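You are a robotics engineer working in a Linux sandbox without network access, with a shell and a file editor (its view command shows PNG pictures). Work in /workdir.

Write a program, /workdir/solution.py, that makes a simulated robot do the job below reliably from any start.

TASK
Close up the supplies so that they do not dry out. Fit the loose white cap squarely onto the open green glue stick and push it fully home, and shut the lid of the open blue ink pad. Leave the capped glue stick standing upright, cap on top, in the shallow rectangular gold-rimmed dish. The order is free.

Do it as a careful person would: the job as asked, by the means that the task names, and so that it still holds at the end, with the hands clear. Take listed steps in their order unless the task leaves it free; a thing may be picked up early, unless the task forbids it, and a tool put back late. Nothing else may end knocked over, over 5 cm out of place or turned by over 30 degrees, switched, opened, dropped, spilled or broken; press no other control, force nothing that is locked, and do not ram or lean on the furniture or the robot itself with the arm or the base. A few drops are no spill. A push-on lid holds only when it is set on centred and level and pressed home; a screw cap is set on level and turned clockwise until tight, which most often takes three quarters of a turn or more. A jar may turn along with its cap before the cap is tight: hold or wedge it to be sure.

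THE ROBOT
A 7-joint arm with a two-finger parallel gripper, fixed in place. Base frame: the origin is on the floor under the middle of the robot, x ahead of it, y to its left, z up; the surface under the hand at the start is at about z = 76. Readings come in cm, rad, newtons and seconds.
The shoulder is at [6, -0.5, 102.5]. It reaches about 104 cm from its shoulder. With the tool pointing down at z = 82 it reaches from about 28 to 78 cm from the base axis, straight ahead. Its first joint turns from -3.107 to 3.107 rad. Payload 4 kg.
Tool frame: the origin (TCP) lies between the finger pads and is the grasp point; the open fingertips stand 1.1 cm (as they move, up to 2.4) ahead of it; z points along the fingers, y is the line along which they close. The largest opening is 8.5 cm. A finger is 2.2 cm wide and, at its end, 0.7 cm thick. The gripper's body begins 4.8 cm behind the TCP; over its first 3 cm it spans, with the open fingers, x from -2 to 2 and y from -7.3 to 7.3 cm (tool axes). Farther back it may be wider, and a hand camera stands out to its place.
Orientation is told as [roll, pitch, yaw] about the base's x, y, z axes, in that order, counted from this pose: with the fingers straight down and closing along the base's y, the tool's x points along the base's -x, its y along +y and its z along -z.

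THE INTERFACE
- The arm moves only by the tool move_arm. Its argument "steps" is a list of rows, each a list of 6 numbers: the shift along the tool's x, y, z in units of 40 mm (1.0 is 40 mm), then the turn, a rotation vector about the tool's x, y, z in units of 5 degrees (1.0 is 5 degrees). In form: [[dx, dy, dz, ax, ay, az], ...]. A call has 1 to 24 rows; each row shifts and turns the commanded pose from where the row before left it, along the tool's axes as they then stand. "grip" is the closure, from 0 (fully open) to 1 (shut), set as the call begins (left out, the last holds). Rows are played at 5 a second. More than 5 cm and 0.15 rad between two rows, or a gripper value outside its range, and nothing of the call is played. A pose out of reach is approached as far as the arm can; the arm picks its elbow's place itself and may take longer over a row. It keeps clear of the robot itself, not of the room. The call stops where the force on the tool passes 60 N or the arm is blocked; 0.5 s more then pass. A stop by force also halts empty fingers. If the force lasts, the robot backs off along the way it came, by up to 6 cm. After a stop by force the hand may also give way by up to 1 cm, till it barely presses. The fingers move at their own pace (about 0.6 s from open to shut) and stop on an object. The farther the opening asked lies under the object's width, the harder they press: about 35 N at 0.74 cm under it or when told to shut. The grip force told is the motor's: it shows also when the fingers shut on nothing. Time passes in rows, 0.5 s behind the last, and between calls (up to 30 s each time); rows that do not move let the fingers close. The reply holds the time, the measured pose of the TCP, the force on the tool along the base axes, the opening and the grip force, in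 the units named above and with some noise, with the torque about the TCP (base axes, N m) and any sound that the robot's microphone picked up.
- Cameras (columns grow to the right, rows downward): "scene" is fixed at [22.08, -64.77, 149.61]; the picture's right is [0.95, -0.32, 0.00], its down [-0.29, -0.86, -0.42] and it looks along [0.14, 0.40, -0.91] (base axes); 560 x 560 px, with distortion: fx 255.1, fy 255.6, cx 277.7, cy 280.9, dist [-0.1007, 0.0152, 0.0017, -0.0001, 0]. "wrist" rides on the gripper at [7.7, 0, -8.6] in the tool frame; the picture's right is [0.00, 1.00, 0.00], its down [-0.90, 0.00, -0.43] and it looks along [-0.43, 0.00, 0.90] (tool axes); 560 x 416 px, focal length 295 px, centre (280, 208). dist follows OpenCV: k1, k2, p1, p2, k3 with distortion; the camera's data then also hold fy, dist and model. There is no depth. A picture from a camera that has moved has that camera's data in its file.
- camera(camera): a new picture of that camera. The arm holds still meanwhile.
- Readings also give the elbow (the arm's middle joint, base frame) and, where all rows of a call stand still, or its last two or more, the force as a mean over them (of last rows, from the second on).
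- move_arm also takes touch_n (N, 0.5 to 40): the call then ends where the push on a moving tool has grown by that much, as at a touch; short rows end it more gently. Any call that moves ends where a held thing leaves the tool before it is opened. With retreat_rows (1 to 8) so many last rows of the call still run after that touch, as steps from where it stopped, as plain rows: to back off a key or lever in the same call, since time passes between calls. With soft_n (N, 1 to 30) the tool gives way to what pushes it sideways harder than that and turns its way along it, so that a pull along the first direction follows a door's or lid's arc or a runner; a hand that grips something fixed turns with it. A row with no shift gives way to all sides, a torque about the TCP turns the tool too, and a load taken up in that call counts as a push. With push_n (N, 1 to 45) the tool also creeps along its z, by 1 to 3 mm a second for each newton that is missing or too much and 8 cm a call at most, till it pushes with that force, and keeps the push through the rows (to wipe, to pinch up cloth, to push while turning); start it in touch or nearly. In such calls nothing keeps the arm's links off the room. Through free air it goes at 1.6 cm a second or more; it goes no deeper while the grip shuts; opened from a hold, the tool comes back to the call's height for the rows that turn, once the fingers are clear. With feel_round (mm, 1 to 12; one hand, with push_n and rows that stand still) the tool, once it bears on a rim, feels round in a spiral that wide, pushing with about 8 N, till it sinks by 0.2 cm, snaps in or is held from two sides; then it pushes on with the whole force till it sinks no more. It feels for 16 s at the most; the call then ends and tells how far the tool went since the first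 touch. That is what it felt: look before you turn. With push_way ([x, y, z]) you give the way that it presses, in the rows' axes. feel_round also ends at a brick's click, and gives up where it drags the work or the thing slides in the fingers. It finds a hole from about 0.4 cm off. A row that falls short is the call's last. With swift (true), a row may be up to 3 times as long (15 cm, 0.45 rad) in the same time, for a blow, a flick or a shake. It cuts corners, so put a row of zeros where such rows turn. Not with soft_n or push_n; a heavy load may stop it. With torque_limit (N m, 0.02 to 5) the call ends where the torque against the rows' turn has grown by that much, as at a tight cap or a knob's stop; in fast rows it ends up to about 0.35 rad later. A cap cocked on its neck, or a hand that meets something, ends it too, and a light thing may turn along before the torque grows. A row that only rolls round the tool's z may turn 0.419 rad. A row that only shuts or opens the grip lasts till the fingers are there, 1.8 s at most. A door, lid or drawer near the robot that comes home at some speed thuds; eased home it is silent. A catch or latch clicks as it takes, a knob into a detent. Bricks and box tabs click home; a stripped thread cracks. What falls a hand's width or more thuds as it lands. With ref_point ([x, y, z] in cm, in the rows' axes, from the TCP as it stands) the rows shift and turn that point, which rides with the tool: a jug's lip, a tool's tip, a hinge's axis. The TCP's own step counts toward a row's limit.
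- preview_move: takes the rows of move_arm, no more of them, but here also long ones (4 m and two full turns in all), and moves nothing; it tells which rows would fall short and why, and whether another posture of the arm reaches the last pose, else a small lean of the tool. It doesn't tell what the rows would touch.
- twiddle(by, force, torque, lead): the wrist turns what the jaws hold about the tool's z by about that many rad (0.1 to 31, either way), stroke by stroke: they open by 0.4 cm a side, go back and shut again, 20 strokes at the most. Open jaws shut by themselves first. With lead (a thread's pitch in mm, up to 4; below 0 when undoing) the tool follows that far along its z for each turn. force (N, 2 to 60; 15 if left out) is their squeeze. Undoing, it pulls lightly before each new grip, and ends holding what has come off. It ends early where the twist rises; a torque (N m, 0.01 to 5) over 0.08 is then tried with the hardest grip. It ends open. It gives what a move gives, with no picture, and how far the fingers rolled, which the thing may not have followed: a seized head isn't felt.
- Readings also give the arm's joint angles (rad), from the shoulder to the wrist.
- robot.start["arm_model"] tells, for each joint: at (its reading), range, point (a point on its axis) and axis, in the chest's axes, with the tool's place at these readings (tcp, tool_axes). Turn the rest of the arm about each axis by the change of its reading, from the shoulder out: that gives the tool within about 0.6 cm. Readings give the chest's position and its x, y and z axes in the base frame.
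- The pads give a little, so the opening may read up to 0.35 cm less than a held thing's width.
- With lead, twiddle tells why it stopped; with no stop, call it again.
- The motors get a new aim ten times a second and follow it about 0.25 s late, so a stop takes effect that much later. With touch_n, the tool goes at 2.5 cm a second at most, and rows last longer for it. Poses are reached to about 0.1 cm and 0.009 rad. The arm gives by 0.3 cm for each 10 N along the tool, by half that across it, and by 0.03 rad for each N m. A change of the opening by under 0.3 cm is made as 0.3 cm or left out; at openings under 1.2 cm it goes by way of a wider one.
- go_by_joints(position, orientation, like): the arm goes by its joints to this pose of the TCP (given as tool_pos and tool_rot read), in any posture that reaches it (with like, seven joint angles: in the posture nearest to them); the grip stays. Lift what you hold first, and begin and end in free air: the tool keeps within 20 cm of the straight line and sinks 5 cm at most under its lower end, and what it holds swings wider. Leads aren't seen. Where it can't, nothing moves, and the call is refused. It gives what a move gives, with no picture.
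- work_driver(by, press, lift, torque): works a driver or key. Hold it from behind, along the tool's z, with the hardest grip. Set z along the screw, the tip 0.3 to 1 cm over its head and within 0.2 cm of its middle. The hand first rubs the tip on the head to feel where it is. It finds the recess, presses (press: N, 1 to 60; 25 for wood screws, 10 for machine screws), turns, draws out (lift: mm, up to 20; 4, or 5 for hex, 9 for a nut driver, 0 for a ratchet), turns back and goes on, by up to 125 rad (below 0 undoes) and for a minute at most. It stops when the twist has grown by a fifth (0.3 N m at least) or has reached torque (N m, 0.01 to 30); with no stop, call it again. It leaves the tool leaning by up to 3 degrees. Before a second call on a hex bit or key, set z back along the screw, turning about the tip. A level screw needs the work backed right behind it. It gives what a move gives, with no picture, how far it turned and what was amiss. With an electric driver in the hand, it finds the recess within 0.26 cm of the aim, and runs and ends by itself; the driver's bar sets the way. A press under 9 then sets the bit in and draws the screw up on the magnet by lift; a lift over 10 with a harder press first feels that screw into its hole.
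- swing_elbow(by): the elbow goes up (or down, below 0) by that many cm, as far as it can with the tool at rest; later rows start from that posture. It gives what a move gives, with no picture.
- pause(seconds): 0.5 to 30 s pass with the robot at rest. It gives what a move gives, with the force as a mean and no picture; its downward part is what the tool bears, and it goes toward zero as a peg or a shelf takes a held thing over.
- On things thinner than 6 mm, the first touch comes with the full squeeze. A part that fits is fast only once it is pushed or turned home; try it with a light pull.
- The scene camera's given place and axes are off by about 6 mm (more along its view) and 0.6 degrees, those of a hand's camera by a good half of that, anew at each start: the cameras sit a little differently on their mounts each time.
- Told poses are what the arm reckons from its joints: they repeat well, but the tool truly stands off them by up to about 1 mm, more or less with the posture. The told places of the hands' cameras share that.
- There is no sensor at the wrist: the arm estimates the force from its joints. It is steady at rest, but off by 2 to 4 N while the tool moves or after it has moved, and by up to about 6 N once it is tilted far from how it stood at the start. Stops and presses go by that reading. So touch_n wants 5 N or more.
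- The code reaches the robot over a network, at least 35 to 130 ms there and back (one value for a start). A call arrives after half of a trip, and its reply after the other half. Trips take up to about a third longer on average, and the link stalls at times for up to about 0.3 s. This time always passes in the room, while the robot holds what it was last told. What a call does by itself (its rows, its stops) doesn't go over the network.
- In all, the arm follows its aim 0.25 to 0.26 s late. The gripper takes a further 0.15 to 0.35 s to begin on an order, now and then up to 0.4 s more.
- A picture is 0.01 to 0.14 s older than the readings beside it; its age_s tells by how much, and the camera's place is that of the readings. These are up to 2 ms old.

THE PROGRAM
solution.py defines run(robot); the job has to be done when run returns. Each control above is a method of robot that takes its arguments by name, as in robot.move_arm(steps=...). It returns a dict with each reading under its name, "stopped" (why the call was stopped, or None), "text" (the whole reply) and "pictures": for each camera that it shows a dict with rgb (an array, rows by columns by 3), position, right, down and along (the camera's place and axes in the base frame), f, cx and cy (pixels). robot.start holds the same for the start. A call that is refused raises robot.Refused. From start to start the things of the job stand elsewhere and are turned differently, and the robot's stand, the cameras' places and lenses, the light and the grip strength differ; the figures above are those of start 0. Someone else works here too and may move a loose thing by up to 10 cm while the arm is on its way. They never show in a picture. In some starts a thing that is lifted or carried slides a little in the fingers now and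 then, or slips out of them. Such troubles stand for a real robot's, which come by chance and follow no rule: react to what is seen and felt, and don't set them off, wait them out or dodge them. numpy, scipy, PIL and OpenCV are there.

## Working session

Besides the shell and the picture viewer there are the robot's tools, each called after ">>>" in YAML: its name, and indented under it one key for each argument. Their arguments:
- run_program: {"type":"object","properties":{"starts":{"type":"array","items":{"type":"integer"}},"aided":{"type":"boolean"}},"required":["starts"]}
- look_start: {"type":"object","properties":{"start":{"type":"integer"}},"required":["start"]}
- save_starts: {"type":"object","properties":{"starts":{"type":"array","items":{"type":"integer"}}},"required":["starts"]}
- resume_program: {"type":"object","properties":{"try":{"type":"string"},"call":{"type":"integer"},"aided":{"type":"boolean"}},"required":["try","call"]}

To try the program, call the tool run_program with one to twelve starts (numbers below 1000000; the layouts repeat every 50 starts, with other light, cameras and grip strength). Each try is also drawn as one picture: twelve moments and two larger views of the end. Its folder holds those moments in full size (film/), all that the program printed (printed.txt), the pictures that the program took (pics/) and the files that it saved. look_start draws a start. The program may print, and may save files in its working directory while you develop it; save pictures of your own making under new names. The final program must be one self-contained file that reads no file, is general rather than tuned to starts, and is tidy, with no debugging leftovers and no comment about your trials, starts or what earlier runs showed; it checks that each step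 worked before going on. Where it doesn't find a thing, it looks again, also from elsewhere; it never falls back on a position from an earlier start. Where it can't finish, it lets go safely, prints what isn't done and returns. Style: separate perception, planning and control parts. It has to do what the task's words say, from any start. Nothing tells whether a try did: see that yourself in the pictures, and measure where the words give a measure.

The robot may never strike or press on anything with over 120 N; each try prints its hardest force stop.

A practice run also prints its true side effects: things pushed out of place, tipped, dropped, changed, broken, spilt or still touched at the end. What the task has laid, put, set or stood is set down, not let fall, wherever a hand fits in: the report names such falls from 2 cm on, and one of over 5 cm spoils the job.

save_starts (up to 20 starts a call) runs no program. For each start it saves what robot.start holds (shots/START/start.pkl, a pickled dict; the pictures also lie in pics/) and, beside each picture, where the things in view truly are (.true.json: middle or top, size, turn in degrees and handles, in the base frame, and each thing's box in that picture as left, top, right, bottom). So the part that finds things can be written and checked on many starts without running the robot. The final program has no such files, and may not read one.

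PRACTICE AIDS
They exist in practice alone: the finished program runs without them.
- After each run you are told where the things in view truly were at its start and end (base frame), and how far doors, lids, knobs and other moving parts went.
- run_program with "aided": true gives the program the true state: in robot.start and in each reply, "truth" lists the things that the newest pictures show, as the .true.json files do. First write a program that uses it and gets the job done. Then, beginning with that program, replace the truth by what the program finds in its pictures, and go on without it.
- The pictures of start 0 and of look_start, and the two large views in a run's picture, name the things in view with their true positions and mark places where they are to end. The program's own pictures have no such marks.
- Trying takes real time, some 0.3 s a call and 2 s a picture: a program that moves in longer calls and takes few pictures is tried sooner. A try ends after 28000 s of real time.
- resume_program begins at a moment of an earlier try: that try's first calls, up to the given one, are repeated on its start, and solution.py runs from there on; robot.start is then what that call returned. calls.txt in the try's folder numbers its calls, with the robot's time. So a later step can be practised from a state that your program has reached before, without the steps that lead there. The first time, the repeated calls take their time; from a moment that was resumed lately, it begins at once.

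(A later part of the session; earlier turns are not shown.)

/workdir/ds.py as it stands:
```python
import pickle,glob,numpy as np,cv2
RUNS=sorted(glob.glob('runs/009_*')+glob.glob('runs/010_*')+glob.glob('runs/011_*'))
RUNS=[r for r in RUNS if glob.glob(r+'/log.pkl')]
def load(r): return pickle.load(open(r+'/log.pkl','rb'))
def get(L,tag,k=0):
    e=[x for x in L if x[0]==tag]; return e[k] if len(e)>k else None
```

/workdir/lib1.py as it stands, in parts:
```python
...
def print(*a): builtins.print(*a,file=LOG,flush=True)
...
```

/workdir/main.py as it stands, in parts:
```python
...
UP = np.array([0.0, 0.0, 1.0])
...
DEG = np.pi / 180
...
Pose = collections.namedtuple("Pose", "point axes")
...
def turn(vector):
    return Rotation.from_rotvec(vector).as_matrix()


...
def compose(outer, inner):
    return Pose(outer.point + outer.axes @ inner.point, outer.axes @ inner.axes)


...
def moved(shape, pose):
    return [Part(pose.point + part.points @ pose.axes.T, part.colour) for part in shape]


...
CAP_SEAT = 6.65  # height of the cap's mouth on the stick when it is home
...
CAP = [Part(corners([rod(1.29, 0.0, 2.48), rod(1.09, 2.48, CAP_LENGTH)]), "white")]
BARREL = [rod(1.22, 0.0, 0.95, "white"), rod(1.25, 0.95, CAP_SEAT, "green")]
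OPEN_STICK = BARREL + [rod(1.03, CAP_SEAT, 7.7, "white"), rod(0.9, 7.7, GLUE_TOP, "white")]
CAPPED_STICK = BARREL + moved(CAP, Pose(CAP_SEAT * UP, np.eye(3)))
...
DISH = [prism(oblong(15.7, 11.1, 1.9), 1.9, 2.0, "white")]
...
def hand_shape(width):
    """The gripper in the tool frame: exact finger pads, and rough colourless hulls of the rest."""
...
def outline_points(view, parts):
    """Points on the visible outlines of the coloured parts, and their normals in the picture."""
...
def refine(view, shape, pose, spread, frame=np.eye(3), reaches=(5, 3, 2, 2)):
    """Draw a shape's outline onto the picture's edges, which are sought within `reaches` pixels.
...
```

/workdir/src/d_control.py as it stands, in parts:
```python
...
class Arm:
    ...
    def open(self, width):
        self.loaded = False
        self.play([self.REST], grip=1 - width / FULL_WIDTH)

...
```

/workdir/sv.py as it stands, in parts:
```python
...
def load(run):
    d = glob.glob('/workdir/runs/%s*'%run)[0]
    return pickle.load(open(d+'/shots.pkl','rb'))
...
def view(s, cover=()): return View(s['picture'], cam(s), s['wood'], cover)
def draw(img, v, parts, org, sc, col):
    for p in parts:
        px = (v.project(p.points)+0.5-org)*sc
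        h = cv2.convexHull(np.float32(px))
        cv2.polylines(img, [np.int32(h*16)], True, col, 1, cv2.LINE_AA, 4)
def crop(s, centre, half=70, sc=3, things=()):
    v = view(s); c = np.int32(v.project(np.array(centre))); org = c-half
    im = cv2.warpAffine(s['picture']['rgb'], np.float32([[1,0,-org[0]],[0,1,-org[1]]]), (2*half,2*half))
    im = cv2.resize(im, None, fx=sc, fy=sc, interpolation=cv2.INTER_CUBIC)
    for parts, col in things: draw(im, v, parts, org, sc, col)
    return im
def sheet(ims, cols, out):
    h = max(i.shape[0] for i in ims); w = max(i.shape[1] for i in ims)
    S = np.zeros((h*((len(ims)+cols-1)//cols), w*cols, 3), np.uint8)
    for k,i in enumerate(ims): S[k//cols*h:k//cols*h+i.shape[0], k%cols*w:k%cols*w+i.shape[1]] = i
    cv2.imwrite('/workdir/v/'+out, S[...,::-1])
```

>>> run_program:
  starts: [21,41,40,10,49,20]
  aided: true

```text
start 21: the program ran to its end; ended at 191 s after 91 calls; force stops 0; side effects: none; picture: runs/016_start21/film.png
truly, at the start (base frame, cm): glue stick middle [59.0, -44.7, 80.1], turned -39.0 degrees; blue ink pad lid middle [64.6, -48.6, 80.5], turned to 110.1 degrees (shut 0.0, open 150.0); gold-rimmed dish middle [35.2, -93.0, 77.1], turned 135.0 degrees; glue stick cap middle [55.9, -37.5, 77.3], turned 135.0 degrees
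truly, at the end (base frame, cm): glue stick middle [34.1, -94.7, 80.8], turned -84.0 degrees; blue ink pad lid middle [68.7, -44.5, 77.6], turned to -0.0 degrees (shut 0.0, open 150.0); gold-rimmed dish middle [35.2, -93.0, 77.1], turned 135.0 degrees; ball-tipped scoring stylus middle [22.0, -80.0, 76.4], turned 23.0 degrees; pencil middle [33.9, -66.5, 76.4], turned -137.0 degrees; camper card middle [40.4, -82.3, 76.6], its own corners [[46.7, -81.7, 76.5], [41.7, -76.0, 76.7], [34.0, -82.8, 76.5], [39.0, -88.5, 76.4]], 100% lying open; glue stick cap middle [34.1, -94.7, 84.6], turned 88.0 degrees; card with little trees middle [40.2, -83.2, 76.5], its own corners [[46.5, -82.3, 76.4], [41.2, -76.9, 76.6], [33.9, -84.0, 76.3], [39.2, -89.4, 76.3]], 100% lying open; peach striped card middle [41.0, -83.6, 76.3], its own corners [[47.3, -82.6, 76.3], [41.8, -77.3, 76.6], [34.7, -84.6, 76.3], [40.1, -89.9, 76.3]], 100% lying open; gold diamond charm middle [35.8, -89.8, 76.8], turned 160.0 degrees; width stop middle [41.8, -87.5, 78.0], slid to 0.0 (shut 0.0, open 9.0); black offcut middle [46.9, -76.0, 76.6], its own corners [[52.3, -74.6, 76.4], [43.8, -71.3, 76.3], [41.4, -77.5, 76.5], [50.0, -80.7, 76.5]], 100% lying open; gold aeroplane middle [38.0, -93.2, 76.8], turned 157.0 degrees; gold button middle [46.8, -66.1, 76.8], turned -106.0 degrees; clear charm box middle [50.0, -66.2, 77.6], turned 123.0 degrees; gold button middle [50.0, -66.4, 76.8], turned -123.0 degrees
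truly, parts that move: blue ink pad lid turns from 0 (shut) to 150 (open) degrees: 110.1 at the start, -0 to 110.1 on the way, -0 at the end; width stop slides from 0 (shut) to 90 (open) mm: 0 at the start, 0 to 0 on the way, 0 at the end
Done.
t=191 calls=91 pics=25 cpu=60

start 41: the program ran to its end; ended at 240 s after 115 calls; force stops 0; side effects: glue stick is still touched; glue stick/cap is still touched; picture: runs/016_start41/film.png
truly, at the start (base frame, cm): glue stick middle [72.3, -29.2, 80.1], turned -67.0 degrees; blue ink pad lid middle [64.6, -41.5, 80.5], turned to 110.1 degrees (shut 0.0, open 150.0); gold-rimmed dish middle [35.2, -85.9, 77.1], turned 135.0 degrees; glue stick cap middle [55.9, -30.4, 77.3], turned 135.0 degrees; white chipboard tag middle [26.9, -35.4, 76.1], turned 126.0 degrees; brown chipboard tag middle [33.9, -42.4, 76.1], turned 142.0 degrees; red marker middle [48.8, -44.4, 76.8], turned 121.0 degrees; red marker cap middle [44.2, -47.0, 76.8], turned 121.0 degrees; memories stamp middle [19.1, -44.5, 77.5], turned 130.0 degrees; crepe glue eraser middle [12.7, -33.9, 76.5], turned 147.0 degrees
truly, at the end (base frame, cm): glue stick middle [55.9, -30.4, 80.1], turned -69.0 degrees; blue ink pad lid middle [68.7, -37.4, 77.6], turned to -0.0 degrees (shut 0.0, open 150.0); gold-rimmed dish middle [35.2, -85.9, 77.1], turned 135.0 degrees; glue stick cap middle [56.0, -30.5, 84.0], turned 147.0 degrees; blue ink pad middle [68.7, -37.5, 76.7], turned 135.0 degrees; red marker middle [48.8, -44.4, 76.8], turned 121.0 degrees; brown chipboard tag middle [33.9, -42.4, 76.1], turned 142.0 degrees; clear charm box middle [50.0, -59.1, 77.6], turned 123.0 degrees; white chipboard tag middle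 [26.9, -35.4, 76.1], turned 126.0 degrees; pencil middle [33.9, -59.4, 76.4], turned -137.0 degrees; hello stamp middle [26.2, -51.6, 77.5], turned 139.0 degrees; trimmer rail middle [54.1, -67.2, 77.8], turned to -0.0 degrees (shut 0.0, open 100.0); memories stamp middle [19.1, -44.5, 77.5], turned 130.0 degrees; paper trimmer middle [56.2, -73.0, 77.4], turned 123.0 degrees; crepe glue eraser middle [12.7, -33.9, 76.5], turned 147.0 degrees
truly, parts that move: blue ink pad lid turns from 0 (shut) to 150 (open) degrees: 110.1 at the start, -0 to 110.1 on the way, -0 at the end; red ink pad lid turns from 0 (shut) to 150 (open) degrees: -0 at the start, -0 to -0 on the way, -0 at the end; trimmer rail turns from 0 (shut) to 100 (open) degrees: -0 at the start, -0 to -0 on the way, -0 at the end
Setback: the arm fell short of its aim.
Setback: the arm fell short of its aim.
Setback: the arm fell short of its aim.
Setback: the arm fell short of its aim.
Setback: the arm fell short of its aim.
Setback: the arm fell short of its aim.
Setback: the arm fell short of its aim.
Setback: the arm fell short of its aim.
Setback: the arm fell short of its aim.
Setback: the arm fell short of its aim.
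Setback: the arm fell short of its aim.
Setback: the arm fell short of its aim.
Setback: the arm fell short of its aim.
Setback: the arm fell short of its aim.
Setback: the arm fell short of its aim.
Setback: the arm fell short of its aim.
Not done: the cap is not home; the glue stick does not stand in the dish.
t=240 calls=115 pics=24 cpu=68

start 40: the program ran to its end; ended at 803 s after 382 calls; force stops 0; side effects: none; picture: runs/016_start40/film.png
truly, at the start (base frame, cm): glue stick middle [28.5, -26.1, 80.1], turned -118.0 degrees; blue ink pad lid middle [64.6, -41.5, 80.5], turned to 110.1 degrees (shut 0.0, open 150.0); gold-rimmed dish middle [35.2, -85.9, 77.1], turned 135.0 degrees; white chipboard tag middle [26.9, -35.4, 76.1], turned 126.0 degrees; brown chipboard tag middle [33.9, -42.4, 76.1], turned 142.0 degrees; memories stamp middle [19.1, -44.5, 77.5], turned 130.0 degrees; red marker cap middle [44.2, -47.0, 76.8], turned 121.0 degrees; hello stamp middle [26.2, -51.6, 77.5], turned 139.0 degrees; red marker middle [48.8, -44.4, 76.8], turned 121.0 degrees; crepe glue eraser middle [12.7, -33.9, 76.5], turned 147.0 degrees; glue stick cap middle [55.9, -30.4, 77.3], turned 135.0 degrees; pencil middle [33.9, -59.4, 76.4], turned -137.0 degrees; gold button middle [51.8, -55.8, 76.8], turned 169.0 degrees; gold button middle [46.8, -59.0, 76.8], turned -106.0 degrees; red ink pad lid middle [6.5, -48.7, 77.6], turned to -0.0 degrees (shut 0.0, open 150.0); gold button middle [52.0, -57.0, 77.1], turned -72.0 degrees
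truly, at the end (base frame, cm): glue stick middle [27.7, -26.4, 80.1], turned -117.0 degrees; blue ink pad lid middle [68.7, -37.4, 77.6], turned to -0.0 degrees (shut 0.0, open 150.0); gold-rimmed dish middle [35.2, -85.9, 77.1], turned 135.0 degrees; glue stick cap middle [27.7, -26.4, 84.1], turned 126.0 degrees; white chipboard tag middle [26.9, -35.4, 76.1], turned 126.0 degrees; crepe glue eraser middle [12.7, -33.9, 76.5], turned 147.0 degrees; brown chipboard tag middle [33.9, -42.4, 76.1], turned 142.0 degrees; memories stamp middle [19.1, -44.5, 77.5], turned 130.0 degrees; red marker cap middle [44.2, -47.0, 76.8], turned 121.0 degrees; red marker middle [48.8, -44.4, 76.8], turned 121.0 degrees; hello stamp middle [26.2, -51.6, 77.5], turned 139.0 degrees; red ink pad lid middle [6.5, -48.7, 77.6], turned to -0.0 degrees (shut 0.0, open 150.0); red ink pad middle [6.4, -48.8, 76.7], turned 135.0 degrees; pencil middle [33.9, -59.4, 76.4], turned -137.0 degrees; gold button middle [51.8, -55.8, 76.8], turned 169.0 degrees; gold button middle [46.8, -59.0, 76.8], turned -106.0 degrees
truly, parts that move: blue ink pad lid turns from 0 (shut) to 150 (open) degrees: 110.1 at the start, -0 to 110.1 on the way, -0 at the end; red ink pad lid turns from 0 (shut) to 150 (open) degrees: -0 at the start, -0 to -0 on the way, -0 at the end; width stop slides from 0 (shut) to 90 (open) mm: 0 at the start, 0 to 0 on the way, 0 at the end
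Setback: the dish does not stay in its place.
Setback: the dish does not stay in its place.
Setback: the dish does not stay in its place.
Setback: the dish does not stay in its place.
Setback: the dish does not stay in its place.
Setback: the dish does not stay in its place.
Setback: the dish does not stay in its place.
Setback: the dish does not stay in its place.
Not done: the glue stick does not stand in the dish.
t=803 calls=382 pics=104 cpu=216

start 10: the program ran to its end; ended at 205 s after 92 calls; force stops 0; side effects: none; picture: runs/016_start10/film.png
truly, at the start (base frame, cm): glue stick middle [30.7, 13.8, 80.1], turned -8.0 degrees; blue ink pad lid middle [75.0, 16.3, 80.5], turned to 110.1 degrees (shut 0.0, open 150.0); gold-rimmed dish middle [85.7, -35.8, 77.1], turned 180.0 degrees; white chipboard tag middle [44.0, -6.0, 76.1], turned 171.0 degrees; brown chipboard tag middle [54.0, -6.0, 76.1], turned -173.0 degrees; memories stamp middle [45.0, -18.0, 77.5], turned 175.0 degrees; hello stamp middle [55.0, -18.0, 77.5], turned -176.0 degrees; red marker cap middle [64.5, -2.0, 76.8], turned 166.0 degrees; crepe glue eraser middle [33.0, -15.0, 76.5], turned -168.0 degrees; red marker middle [65.9, 3.1, 76.8], turned 166.0 degrees; pencil middle [66.0, -18.0, 76.4], turned -92.0 degrees; glue stick cap middle [61.0, 18.0, 77.3], turned -180.0 degrees; red ink pad lid middle [39.0, -29.9, 77.6], turned to -0.0 degrees (shut 0.0, open 150.0); gold button middle [74.8, -8.6, 76.8], turned -61.0 degrees; red ink pad middle [39.0, -30.0, 76.7], turned -180.0 degrees; gold button middle [76.1, -2.8, 76.8], turned -146.0 degrees
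truly, at the end (base frame, cm): glue stick middle [87.4, -37.8, 80.8], turned 4.0 degrees; blue ink pad lid middle [75.0, 22.1, 77.6], turned to -0.0 degrees (shut 0.0, open 150.0); gold-rimmed dish middle [85.7, -35.8, 77.1], turned 180.0 degrees; ball-tipped scoring stylus middle [67.1, -36.0, 76.4], turned 68.0 degrees; pencil middle [66.0, -18.0, 76.4], turned -92.0 degrees; camper card middle [81.7, -24.6, 76.6], its own corners [[85.8, -19.8, 76.5], [78.2, -19.3, 76.7], [77.6, -29.5, 76.5], [85.1, -30.0, 76.4]], 100% lying open; glue stick cap middle [87.4, -37.8, 84.6], turned -172.0 degrees; card with little trees middle [82.2, -25.4, 76.5], its own corners [[86.1, -20.3, 76.4], [78.5, -20.2, 76.6], [78.4, -30.4, 76.3], [86.0, -30.5, 76.3]], 100% lying open; peach striped card middle [83.1, -25.2, 76.3], its own corners [[86.8, -20.0, 76.3], [79.3, -20.1, 76.6], [79.4, -30.3, 76.3], [87.0, -30.2, 76.3]], 100% lying open; gold diamond charm middle [83.8, -33.1, 76.8], turned -155.0 degrees; width stop middle [86.4, -27.3, 78.0], slid to 0.0 (shut 0.0, open 9.0); hello stamp middle [55.0, -18.0, 77.5], turned -176.0 degrees; black offcut middle [81.9, -15.6, 76.6], its own corners [[84.7, -10.7, 76.4], [76.4, -14.5, 76.3], [79.1, -20.5, 76.5], [87.5, -16.7, 76.5]], 100% lying open; gold aeroplane middle [87.8, -34.1, 76.8], turned -158.0 degrees; gold button middle [74.8, -8.6, 76.8], turned -61.0 degrees; bead cup middle [68.0, -53.0, 79.3], turned -180.0 degrees
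truly, parts that move: blue ink pad lid turns from 0 (shut) to 150 (open) degrees: 110.1 at the start, -0 to 110.1 on the way, -0 at the end; red ink pad lid turns from 0 (shut) to 150 (open) degrees: -0 at the start, -0 to -0 on the way, -0 at the end; spray cleaner trigger turns from 0 (shut) to 20 (open) degrees: -0 at the start, -0 to -0 on the way, -0 at the end; daylight lamp switch rocker turns from -7 (shut) to 7 (open) degrees: 7 at the start, 7 to 7 on the way, 7 at the end; bottom left embellishment cabinet drawer slides from 0 (shut) to 125 (open) mm: 0 at the start, 0 to 0 on the way, 0 at the end; trimmer rail turns from 0 (shut) to 100 (open) degrees: -0 at the start, -0 to -0 on the way, -0 at the end; width stop slides from 0 (shut) to 90 (open) mm: 0 at the start, 0 to 0 on the way, 0 at the end; swing-out ruler turns from 0 (shut) to 90 (open) degrees: 0 at the start, 0 to 0 on the way, 0 at the end
Done.
t=205 calls=92 pics=25 cpu=68

start 49: the program ran to its end; ended at 770 s after 391 calls; force stops 0; side effects: none; picture: runs/016_start49/film.png
truly, at the start (base frame, cm): glue stick middle [61.8, -26.0, 80.1], turned 171.0 degrees; blue ink pad lid middle [64.6, -41.5, 80.5], turned to 110.1 degrees (shut 0.0, open 150.0); gold-rimmed dish middle [35.2, -85.9, 77.1], turned 135.0 degrees; red ink pad lid middle [6.5, -48.7, 77.6], turned to -0.0 degrees (shut 0.0, open 150.0); red ink pad middle [6.4, -48.8, 76.7], turned 135.0 degrees; memories stamp middle [19.1, -44.5, 77.5], turned 130.0 degrees; crepe glue eraser middle [12.7, -33.9, 76.5], turned 147.0 degrees; spray cleaner trigger middle [-18.2, -58.6, 98.5], turned to -0.0 degrees (shut 0.0, open 20.0); hello stamp middle [26.2, -51.6, 77.5], turned 139.0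 degrees; spray cleaner middle [-14.8, -60.1, 89.5], turned -25.0 degrees; white chipboard tag middle [26.9, -35.4, 76.1], turned 126.0 degrees; brown chipboard tag middle [33.9, -42.4, 76.1], turned 142.0 degrees; middle left embellishment cabinet drawer middle [-29.2, -47.0, 100.8], slid to 0.0 (shut 0.0, open 12.5); felt wiping block middle [-6.4, -70.0, 77.4], turned 143.0 degrees; pencil middle [33.9, -59.4, 76.4], turned -137.0 degrees; bottom left embellishment cabinet drawer middle [-29.2, -47.0, 93.0], slid to 0.0 (shut 0.0, open 12.5)
truly, at the end (base frame, cm): glue stick middle [61.6, -26.2, 80.1], turned 173.0 degrees; blue ink pad lid middle [68.8, -37.4, 77.6], turned to -0.0 degrees (shut 0.0, open 150.0); gold-rimmed dish middle [35.2, -85.9, 77.1], turned 135.0 degrees; glue stick cap middle [61.6, -26.2, 84.0], turned 115.0 degrees; blue ink pad middle [68.7, -37.5, 76.7], turned 135.0 degrees; red marker middle [48.8, -44.4, 76.8], turned 121.0 degrees; red marker cap middle [44.2, -47.0, 76.8], turned 121.0 degrees; brown chipboard tag middle [33.9, -42.4, 76.1], turned 142.0 degrees; white chipboard tag middle [26.9, -35.4, 76.1], turned 126.0 degrees; gold button middle [51.8, -55.8, 76.8], turned 169.0 degrees; gold button middle [52.0, -57.0, 77.1], turned -72.0 degrees; gold button middle [52.7, -57.7, 77.4], turned -38.0 degrees; gold button middle [51.1, -57.6, 76.8], turned -157.0 degrees; gold button middle [53.2, -58.7, 77.1], turned -89.0 degrees; gold button middle [54.2, -59.2, 76.8], turned 135.0 degrees; gold button middle [52.2, -59.3, 76.8], turned -174.0 degrees
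truly, parts that move: blue ink pad lid turns from 0 (shut) to 150 (open) degrees: 110.1 at the start, -0 to 110.1 on the way, -0 at the end; red ink pad lid turns from 0 (shut) to 150 (open) degrees: -0 at the start, -0 to -0 on the way, -0 at the end; spray cleaner trigger turns from 0 (shut) to 20 (open) degrees: -0 at the start, -0 to -0 on the way, -0 at the end; middle left embellishment cabinet drawer slides from 0 (shut) to 125 (open) mm: 0 at the start, 0 to 0 on the way, 0 at the end; bottom left embellishment cabinet drawer slides from 0 (shut) to 125 (open) mm: 0 at the start, 0 to 0 on the way, 0 at the end; width stop slides from 0 (shut) to 90 (open) mm: 0 at the start, 0 to 0 on the way, 0 at the end
Setback: the dish does not stay in its place.
Setback: the dish does not stay in its place.
Setback: the dish does not stay in its place.
Setback: the dish does not stay in its place.
Setback: the dish does not stay in its place.
Setback: the dish does not stay in its place.
Setback: the dish does not stay in its place.
Setback: the dish does not stay in its place.
Not done: the glue stick does not stand in the dish.
t=770 calls=391 pics=104 cpu=216

start 20: the program ran to its end; ended at 186 s after 91 calls; force stops 0; side effects: none; picture: runs/016_start20/film.png
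truly, at the start (base frame, cm): glue stick middle [48.9, -35.5, 80.1], turned -68.0 degrees; blue ink pad lid middle [64.6, -41.5, 80.5], turned to 110.1 degrees (shut 0.0, open 150.0); gold-rimmed dish middle [35.2, -85.9, 77.1], turned 135.0 degrees; glue stick cap middle [55.9, -30.4, 77.3], turned 135.0 degrees; white chipboard tag middle [26.9, -35.4, 76.1], turned 126.0 degrees; brown chipboard tag middle [33.9, -42.4, 76.1], turned 142.0 degrees; red marker middle [48.8, -44.4, 76.8], turned 121.0 degrees; red marker cap middle [44.2, -47.0, 76.8], turned 121.0 degrees; memories stamp middle [19.1, -44.5, 77.5], turned 130.0 degrees; crepe glue eraser middle [12.7, -33.9, 76.5], turned 147.0 degrees
truly, at the end (base frame, cm): glue stick middle [35.0, -88.4, 80.8], turned -70.0 degrees; blue ink pad lid middle [68.8, -37.4, 77.6], turned to -0.0 degrees (shut 0.0, open 150.0); gold-rimmed dish middle [35.2, -85.9, 77.1], turned 135.0 degrees; ball-tipped scoring stylus middle [22.0, -72.9, 76.4], turned 23.0 degrees; camper card middle [40.4, -75.2, 76.6], its own corners [[46.7, -74.7, 76.5], [41.7, -69.0, 76.7], [34.0, -75.7, 76.5], [39.0, -81.4, 76.4]], 100% lying open; pencil middle [33.9, -59.4, 76.4], turned -137.0 degrees; card with little trees middle [40.2, -76.1, 76.5], its own corners [[46.5, -75.2, 76.4], [41.2, -69.8, 76.6], [33.9, -76.9, 76.3], [39.2, -82.4, 76.3]], 100% lying open; glue stick cap middle [35.0, -88.4, 84.7], turned 97.0 degrees; peach striped card middle [41.0, -76.6, 76.3], its own corners [[47.3, -75.6, 76.3], [41.8, -70.3, 76.6], [34.7, -77.5, 76.3], [40.1, -82.9, 76.3]], 100% lying open; gold diamond charm middle [35.8, -82.7, 76.8], turned 160.0 degrees; width stop middle [41.8, -80.4, 78.0], slid to 0.0 (shut 0.0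, open 9.0); black offcut middle [46.9, -69.0, 76.6], its own corners [[52.3, -67.5, 76.4], [43.8, -64.3, 76.3], [41.4, -70.4, 76.5], [50.0, -73.7, 76.5]], 100% lying open; hello stamp middle [26.2, -51.6, 77.5], turned 139.0 degrees; gold aeroplane middle [38.0, -86.2, 76.8], turned 157.0 degrees; clear charm box middle [50.0, -59.1, 77.6], turned 123.0 degrees; gold button middle [50.0, -59.4, 76.8], turned -123.0 degrees
truly, parts that move: blue ink pad lid turns from 0 (shut) to 150 (open) degrees: 110.1 at the start, -0 to 110.1 on the way, -0 at the end; red ink pad lid turns from 0 (shut) to 150 (open) degrees: -0 at the start, -0 to -0 on the way, -0 at the end; width stop slides from 0 (shut) to 90 (open) mm: 0 at the start, 0 to 0 on the way, 0 at the end
Done.
t=186 calls=91 pics=26 cpu=59
```

```bash
cd /workdir; grep -n -m1 -B28 "raised Setback" runs/016_start41/log.txt | cut -c1-175; echo; for s in 40 49; do grep -m1 -B16 "raised Setback" runs/016_start$s/log.txt | grep -v "^    #"| cut -c1-150; done
```

```text
74-  shot 13 held cap q0.75 mid [ 72.27 -29.17  86.  ] ax [0. 0. 1.] TRUE [72.4, -29.2, 86.3] tilt 1
75-< press_home False
76-> hover_over_stick
77-    #55 move n=3  [70.87, -28.58, 89.73] F [-0.7, -2.0, -0.8] w 2.64 29.5 q [-0.2, 0.9, 0.5, 1.0, -0.5, 1.0, 0.3] t 120.3  
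78-> recheck stick
79-  shot 14 held cap q0.74 mid [ 71.17 -28.69  87.92] ax [0. 0. 1.] TRUE [71.3, -28.7, 88.2] tilt 1
80-< recheck None
81-> locate stick
82-    #58 move n=11  [56.46, -21.66, 95.47] F [-1.2, -1.6, -1.6] w 2.64 29.1 q [-0.6, 0.4, -0.3, 2.1, -0.7, -0.2, 0.7] t 124.5  
83-  shot 15 held cap q0.77 mid [ 57.52 -22.09  94.03] ax [-0.44  0.19  0.88] TRUE [57.5, -22.1, 94.3] tilt 27
84-    #61 move n=16  [59.61, -36.29, 98.2] F [-0.4, -2.0, -1.3] w 2.64 28.8 q [-1.2, 0.9, -0.7, 1.1, -0.1, 1.1, 1.3] t 130.9  
85-  shot 16 held cap q0.91 mid [ 60.34 -35.81  96.59] ax [-0.27 -0.17  0.95] TRUE [60.4, -35.8, 96.9] tilt 17
86-    #63 move n=16  [47.06, -28.81, 106.02] F [0.9, -1.2, -0.5] w 2.64 28.7 q [-0.9, 0.1, -0.3, 1.8, 0.1, 0.6, -0.1] t 137.3  
87-  shot 17 held cap q0.69 mid [ 47.73 -29.24 104.36] ax [-0.22  0.16  0.96] TRUE [47.8, -29.3, 104.6] tilt 14
88-    #65 move n=18  [56.09, -0.07, 106.0] F [0.0, -2.5, -1.5] w 2.64 29.2 q [-0.5, 0.1, -0.5, 1.8, 0.2, 0.6, -0.1] t 145.5  
89-  shot 18 held cap q0.86 mid [ 5.6880e+01 -4.0000e-02  1.0434e+02] ax [-0.26  0.    0.97] TRUE [56.9, 0.0, 104.6] tilt 14
90-    #67 move n=18  [47.09, 28.67, 105.96] F [0.0, -2.6, -1.4] w 2.64 29.1 q [-0.1, 0.2, -0.8, 1.8, 0.3, 0.6, -0.2] t 152.8  
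91-  shot 19 held cap q0.78 mid [ 47.72  29.14 104.3 ] ax [-0.22 -0.15  0.96] TRUE [47.7, 29.2, 104.6] tilt 14
92-    #69 move n=14  [24.14, 31.19, 106.1] F [-0.3, -1.6, -0.9] w 2.64 29.5 q [0.0, -0.0, -1.0, 1.9, -0.1, 1.0, 0.1] t 159.2  
93-  shot 20 held cap q0.51 mid [ 24.24  31.44 104.28] ax [0.02 0.03 1.  ] TRUE [24.3, 31.5, 104.6] tilt 3
94-    #71 move n=16  [39.92, 12.27, 106.02] F [0.4, -0.4, -0.6] w 2.64 28.8 q [-0.3, -0.0, -0.6, 1.9, -0.0, 1.0, 0.1] t 165.5  
95-  shot 21 held cap q0.93 mid [ 40.17  12.39 104.2 ] ax [0.03 0.01 1.  ] TRUE [40.3, 12.4, 104.5] tilt 3
96-    #73 move n=16  [39.91, -12.38, 105.99] F [-0.4, -0.4, 0.5] w 2.64 29.5 q [-0.6, -0.0, -0.2, 1.9, -0.0, 1.0, 0.0] t 172.3  
97-  shot 22 held cap q0.83 mid [ 40.17 -12.44 104.17] ax [ 0.03 -0.01  1.  ] TRUE [40.3, -12.5, 104.4] tilt 3
98-    #75 move n=16  [24.07, -31.21, 106.02] F [-0.9, -1.1, -0.1] w 2.64 28.7 q [-0.9, -0.1, 0.2, 1.9, 0.0, 1.0, -0.0] t 178.3  
99-  shot 23 held cap q0.70 mid [ 24.23 -31.43 104.2 ] ax [ 0.02 -0.03  1.  ] TRUE [24.3, -31.6, 104.5] tilt 3
100-    #77 move n=11  [40.31, -33.64, 107.96] F [5.4, 2.8, -1.9] w 2.64 29.2 q [-0.8, -0.1, -0.0, 2.3, 0.0, -0.0, -0.0] t 184.6  
101-    #78 move n=3  [38.23, -35.91, 108.01] F [-17.3, -21.2, 0.4] w 2.64 29.0 q [-0.8, -0.1, 0.0, 2.3, 0.0, -0.0, -0.0] t 185.7  
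102:< locate raised Setback('the arm fell short of its aim')

  shot 19 held capped q0.74 mid [ 29.51 -69.41  92.99] ax [ 0.08 -0.25  0.97] TRUE [29.5, -69.3, 92.4] tilt 15
  note dish dish q0.72 mid [ 35.13 -85.93  77.95] ax [0. 0. 1.] TRUE [35.2, -85.9, 77.1] tilt 0
  shot 20 held capped q0.71 mid [ 36.78 -90.27  83.5 ] ax [-0. -0.  1.] TRUE [36.8, -90.3, 83.0] tilt 0
> locate dish
  shot 21 held capped q0.66 mid [ 29.58 -69.41  92.96] ax [ 0.08 -0.24  0.97] TRUE [29.6, -69.3, 92.4] tilt 15
  note dish dish q0.74 mid [ 35.15 -85.97  77.95] ax [0. 0. 1.] TRUE [35.2, -85.9, 77.1] tilt 0
  shot 22 held capped q0.71 mid [ 36.78 -90.34  83.52] ax [-0. -0.  1.] TRUE [36.8, -90.4, 83.0] tilt 0
> locate dish
  shot 23 held capped q0.78 mid [ 29.56 -69.46  92.93] ax [ 0.08 -0.24  0.97] TRUE [29.5, -69.4, 92.4] tilt 15
  note dish dish q0.71 mid [ 35.2  -85.92  77.95] ax [0. 0. 1.] TRUE [35.2, -85.9, 77.1] tilt 0
  shot 24 held capped q0.71 mid [ 36.85 -90.26  83.52] ax [-0. -0.  1.] TRUE [36.9, -90.3, 83.0] tilt 1
< carry_to_dish raised Setback('the dish does not stay in its place')
  shot 19 held capped q0.69 mid [ 29.57 -69.69  92.67] ax [ 0.08 -0.25  0.97] TRUE [29.6, -69.5, 92.2] tilt 15
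  note dish dish q0.76 mid [ 35.06 -86.03  77.95] ax [0. 0. 1.] TRUE [35.2, -85.9, 77.1] tilt 0
  shot 20 held capped q0.64 mid [ 36.64 -90.44  83.56] ax [0. 0. 1.] TRUE [36.8, -90.4, 83.1] tilt 0
> locate dish
  shot 21 held capped q0.79 mid [ 29.53 -69.86  92.67] ax [ 0.08 -0.24  0.97] TRUE [29.6, -69.7, 92.2] tilt 15
  note dish dish q0.73 mid [ 35.04 -86.05  77.95] ax [0. 0. 1.] TRUE [35.2, -85.9, 77.1] tilt 0
  shot 22 held capped q0.69 mid [ 36.6  -90.49  83.58] ax [-0.  0.  1.] TRUE [36.7, -90.5, 83.1] tilt 1
> locate dish
  shot 23 held capped q0.75 mid [ 29.51 -69.89  92.72] ax [ 0.08 -0.24  0.97] TRUE [29.6, -69.7, 92.2] tilt 15
  note dish dish q0.74 mid [ 35.   -86.03  77.95] ax [0. 0. 1.] TRUE [35.2, -85.9, 77.1] tilt 0
  shot 24 held capped q0.69 mid [ 36.53 -90.49  83.57] ax [-0. -0.  1.] TRUE [36.7, -90.5, 83.0] tilt 1
< carry_to_dish raised Setback('the dish does not stay in its place')
```

```bash
cd /workdir; cat > x.py <<'EOF'
from sv import *
ims=[]
S = load('016_start41')
for k in (12,13,14):
    s=S[k]; tool=Pose(*s['tool']); held=compose(tool,Pose(*s['held'][1]))
    ims.append(crop(s, held.point, 70, 3))
for r in ('40','49'):
    s=load('016_start'+r)[20]; t=s['truth']['gold-rimmed dish']; P=Pose(np.array(t['centre'][:2]+[76.]),turn(t['yaw']*DEG*UP))
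    tool=Pose(*s['tool']); held=compose(tool,Pose(*s['held'][1]))
    v=view(s, moved(hand_shape(s['width']),tool)+moved(CAPPED_STICK,held))
    print(refine(v,DISH,P,[.3,.3,0,0,0,.02]).quality, len(outline_points(v,moved(DISH,P))[0]))
    im=s['picture']['rgb'].copy(); draw(im,v,moved(DISH,P),0,1,(255,0,0)); ims.append(im[:,70:490])
sheet(ims,3,'a.png')
EOF
OMP_NUM_THREADS=1 python x.py; sed -n 62,73p runs/016_start41/log.txt | cut -c1-170
```

```text
0.0 0
0.0 0
> centre_cap
    #43 move n=4  [71.94, -29.06, 88.11] F [-1.0, -1.4, -1.9] w 2.64 28.9 q [-0.2, 1.0, 0.5, 1.0, -0.5, 1.0, 0.3] t 104.5  
  shot 12 held cap q0.65 mid [ 72.24 -29.17  86.3 ] ax [0. 0. 1.] TRUE [72.4, -29.2, 86.6] tilt 1
> press_home
    #45 move n=7 {'touch_n': 6.0} [71.96, -29.07, 86.45] F [-0.4, -0.7, -0.9] w 2.64 29.4 q [-0.2, 1.0, 0.5, 1.0, -0.5, 1.0, 0.3] t 108.2  
    #46 move n=5  [71.98, -29.09, 85.65] F [-0.2, -2.4, 0.3] w 2.64 28.9 q [-0.2, 1.0, 0.5, 1.0, -0.5, 1.0, 0.3] t 109.8  
    #47 move n=3  [72.0, -29.09, 85.64] F [-0.3, -2.4, 2.0] w 2.64 28.9 q [-0.2, 1.0, 0.5, 1.0, -0.5, 1.0, 0.3] t 111.0  
    #48 move n=3  [72.03, -29.07, 85.63] F [-0.9, -2.3, 4.3] w 2.64 29.4 q [-0.2, 1.0, 0.5, 1.0, -0.5, 1.0, 0.3] t 112.1  
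    #49 move n=3  [72.02, -29.1, 85.62] F [-0.8, -1.9, 5.8] w 2.64 29.2 q [-0.2, 1.0, 0.5, 1.0, -0.5, 0.9, 0.3] t 113.3  
    #50 move n=3  [72.11, -29.13, 85.62] F [-1.2, -1.4, 7.7] w 2.64 28.2 q [-0.2, 1.0, 0.5, 1.0, -0.5, 0.9, 0.3] t 114.4  
    #51 move n=3  [72.11, -29.1, 85.51] F [-2.1, -0.7, 8.0] w 2.64 29.2 q [-0.2, 1.0, 0.5, 1.0, -0.5, 0.9, 0.3] t 115.6  snap
    #52 move n=7  [71.97, -29.06, 87.81] F [0.5, -1.3, -1.6] w 2.64 28.6 q [-0.2, 1.0, 0.5, 1.0, -0.5, 1.0, 0.3] t 117.6  
```

View /workdir/v/a.png

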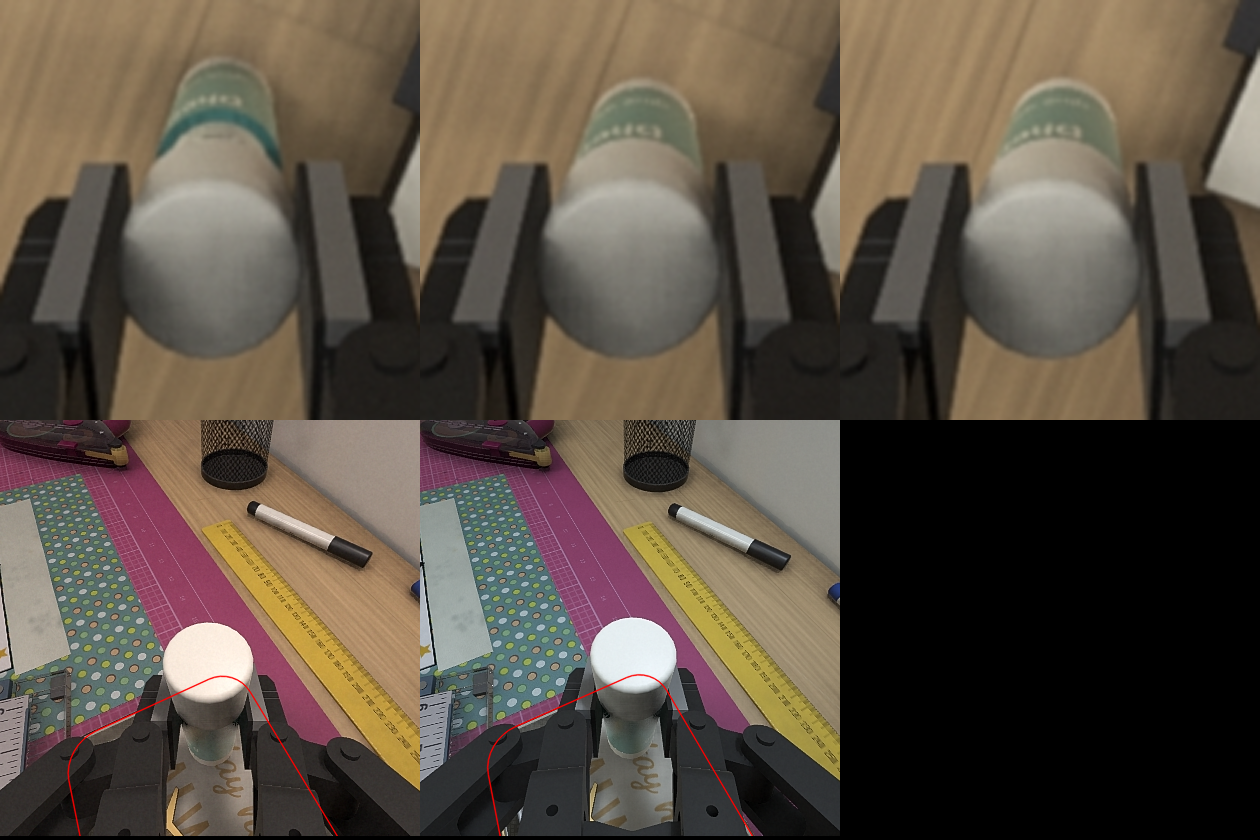

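```bash
cd /workdir; sed -n 103,135p runs/016_start41/log.txt | cut -c1-175
```

```text
< hover_over_stick raised Setback('the arm fell short of its aim')
< fit_cap raised Setback('the arm fell short of its aim')
> free_hand
    #79 move n=5  [39.48, -34.43, 110.14] F [-2.3, -4.2, -2.0] w 2.64 29.0 q [-0.6, -0.1, 0.2, 2.2, -0.0, 0.1, 0.0] t 187.3  
    #80 move n=4  [38.54, -35.67, 110.29] F [2.2, -0.1, -1.7] w 2.64 28.7 q [-0.7, -0.1, 0.1, 2.2, 0.1, 0.1, -0.0] t 188.7  
> lower_onto
    #81 move n=18  [55.88, -30.67, 82.81] F [-1.5, -2.2, 18.2] w 2.56 32.1 q [-0.5, 0.7, 0.0, 1.7, -0.1, 0.5, 0.1] t 193.5  
    #82 move n=3  [55.89, -30.63, 82.65] F [-1.2, -3.9, 33.0] w 2.52 31.9 q [-0.5, 0.7, 0.0, 1.7, -0.1, 0.5, 0.1] t 194.6  
< lower_onto raised Setback('the arm fell short of its aim')
< free_hand raised Setback('the arm fell short of its aim')
> free_hand
    #83 move n=5  [55.39, -30.11, 82.7] F [1.6, -2.9, 5.9] w 2.52 31.4 q [-0.5, 0.7, 0.0, 1.7, -0.1, 0.5, 0.1] t 196.2  
< free_hand raised Setback('the arm fell short of its aim')
> free_hand
    #84 move n=5  [55.18, -30.0, 84.39] F [-0.8, -1.0, 0.0] w 2.52 31.3 q [-0.5, 0.7, 0.0, 1.6, -0.1, 0.6, 0.1] t 197.8  
    #85 move n=3  [55.28, -30.12, 84.89] F [-0.3, -0.7, 0.5] w 2.52 31.4 q [-0.5, 0.7, 0.0, 1.6, -0.1, 0.6, 0.1] t 198.9  
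> lower_onto
    #86 move n=4  [55.82, -30.43, 82.62] F [-3.1, 0.3, 17.6] w 2.52 31.8 q [-0.5, 0.7, 0.0, 1.7, -0.1, 0.5, 0.1] t 200.3  
    #87 move n=3  [55.89, -30.51, 82.56] F [-3.9, 0.4, 33.4] w 2.52 31.1 q [-0.5, 0.7, 0.0, 1.7, -0.1, 0.5, 0.1] t 201.5  
< lower_onto raised Setback('the arm fell short of its aim')
< free_hand raised Setback('the arm fell short of its aim')
> free_hand
    #88 move n=5  [55.41, -30.17, 82.63] F [0.2, -0.6, 4.5] w 2.52 31.2 q [-0.5, 0.7, 0.0, 1.7, -0.1, 0.5, 0.1] t 203.1  
< free_hand raised Setback('the arm fell short of its aim')
> free_hand
    #89 move n=5  [55.23, -30.07, 84.46] F [-0.1, 0.2, -1.0] w 2.52 32.5 q [-0.5, 0.7, 0.0, 1.6, -0.1, 0.6, 0.1] t 204.6  
    #90 move n=3  [55.41, -30.18, 84.82] F [-0.9, -0.8, -1.4] w 2.52 31.0 q [-0.5, 0.7, 0.1, 1.6, -0.1, 0.6, 0.0] t 205.8  
> lower_onto
    #91 move n=4  [55.87, -30.44, 82.57] F [-2.1, -0.9, 16.5] w 2.52 32.2 q [-0.5, 0.7, 0.0, 1.7, -0.1, 0.5, 0.1] t 207.2  
    #92 move n=3  [55.9, -30.46, 82.55] F [-2.3, -0.1, 32.3] w 2.52 31.2 q [-0.5, 0.7, 0.0, 1.7, -0.1, 0.5, 0.1] t 208.4  
< lower_onto raised Setback('the arm fell short of its aim')
< free_hand raised Setback('the arm fell short of its aim')
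> free_hand
```

```bash
cd /workdir; cat > x.py <<'EOF'
from sv import *
import ds
def test(s, stand):
    tool=Pose(*s['tool']); held=s['held'] if isinstance(s['held'][0],np.ndarray) else s['held'][1]; cap=compose(tool,Pose(*held))
    v=view(s, moved(hand_shape(s['width']),tool)+moved(CAP,cap))
    foot=compose(cap,Pose(-CAP_SEAT*UP,np.eye(3)))
    a=refine(v,BARREL,foot,[.12,.12,.03,0,0,0],reaches=(3,2,2)).quality
    b=refine(v,OPEN_STICK,Pose(np.append(foot.point[:2],76.),np.eye(3)),[.12,.12,0,0,0,0],reaches=(3,2,2)).quality
    return '%.2f/%.2f(%.1f)'%(a,b,foot.point[2]-76)
D=pickle.load(open('hand.pkl','rb'))
for tag in ('pull','rim'): print(tag,' '.join(test(d,0) for d in D if d['tag']==tag))
for r in sorted(glob.glob('runs/01[56]*')):
    S=load(r[5:]); print(r,'stand',test(S[12],0),'hang',test(S[13],0))
EOF
OMP_NUM_THREADS=1 python x.py
```

```text
pull 0.74/0.55(1.5) 0.78/0.47(1.5) 0.74/0.69(1.4) 0.78/0.77(1.3) 0.78/0.66(1.3) 0.77/0.79(1.4) 0.74/0.65(1.5) 0.57/0.54(1.4) 0.74/0.72(1.4) 0.76/0.77(1.5) 0.73/0.69(1.4) 0.76/0.64(1.5) 0.77/0.64(1.4) 0.75/0.46(1.4) 0.74/0.61(1.4) 0.78/0.61(1.4)
rim 0.68/0.96(1.8) 0.72/0.96(1.8) 0.60/0.94(1.7) 0.71/0.91(1.7) 0.72/0.96(1.7) 0.70/0.95(1.7) 0.77/0.98(1.7) 0.50/0.58(1.7) 0.68/0.95(1.7) 0.60/0.93(1.9) 0.28/0.56(2.3) 0.65/0.94(1.7) 0.70/0.91(1.7) 0.74/0.92(1.7) 0.72/0.89(1.6) 0.67/0.93(1.7)
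runs/015_start0 stand 0.62/0.90(2.3) hang 0.79/0.56(1.9)
runs/015_start3 stand 0.61/0.94(2.3) hang 0.77/0.59(2.0)
runs/016_start10 stand 0.63/0.95(2.3) hang 0.78/0.59(1.9)
runs/016_start20 stand 0.60/0.86(2.3) hang 0.49/0.87(2.3)
runs/016_start21 stand 0.65/0.83(2.3) hang 0.95/0.91(1.9)
runs/016_start40 stand 0.64/0.92(2.3) hang 0.78/0.61(1.9)
runs/016_start41 stand 0.62/0.83(2.3) hang 0.76/0.45(2.0)
runs/016_start49 stand 0.55/0.93(2.3) hang 0.78/0.51(2.1)
```

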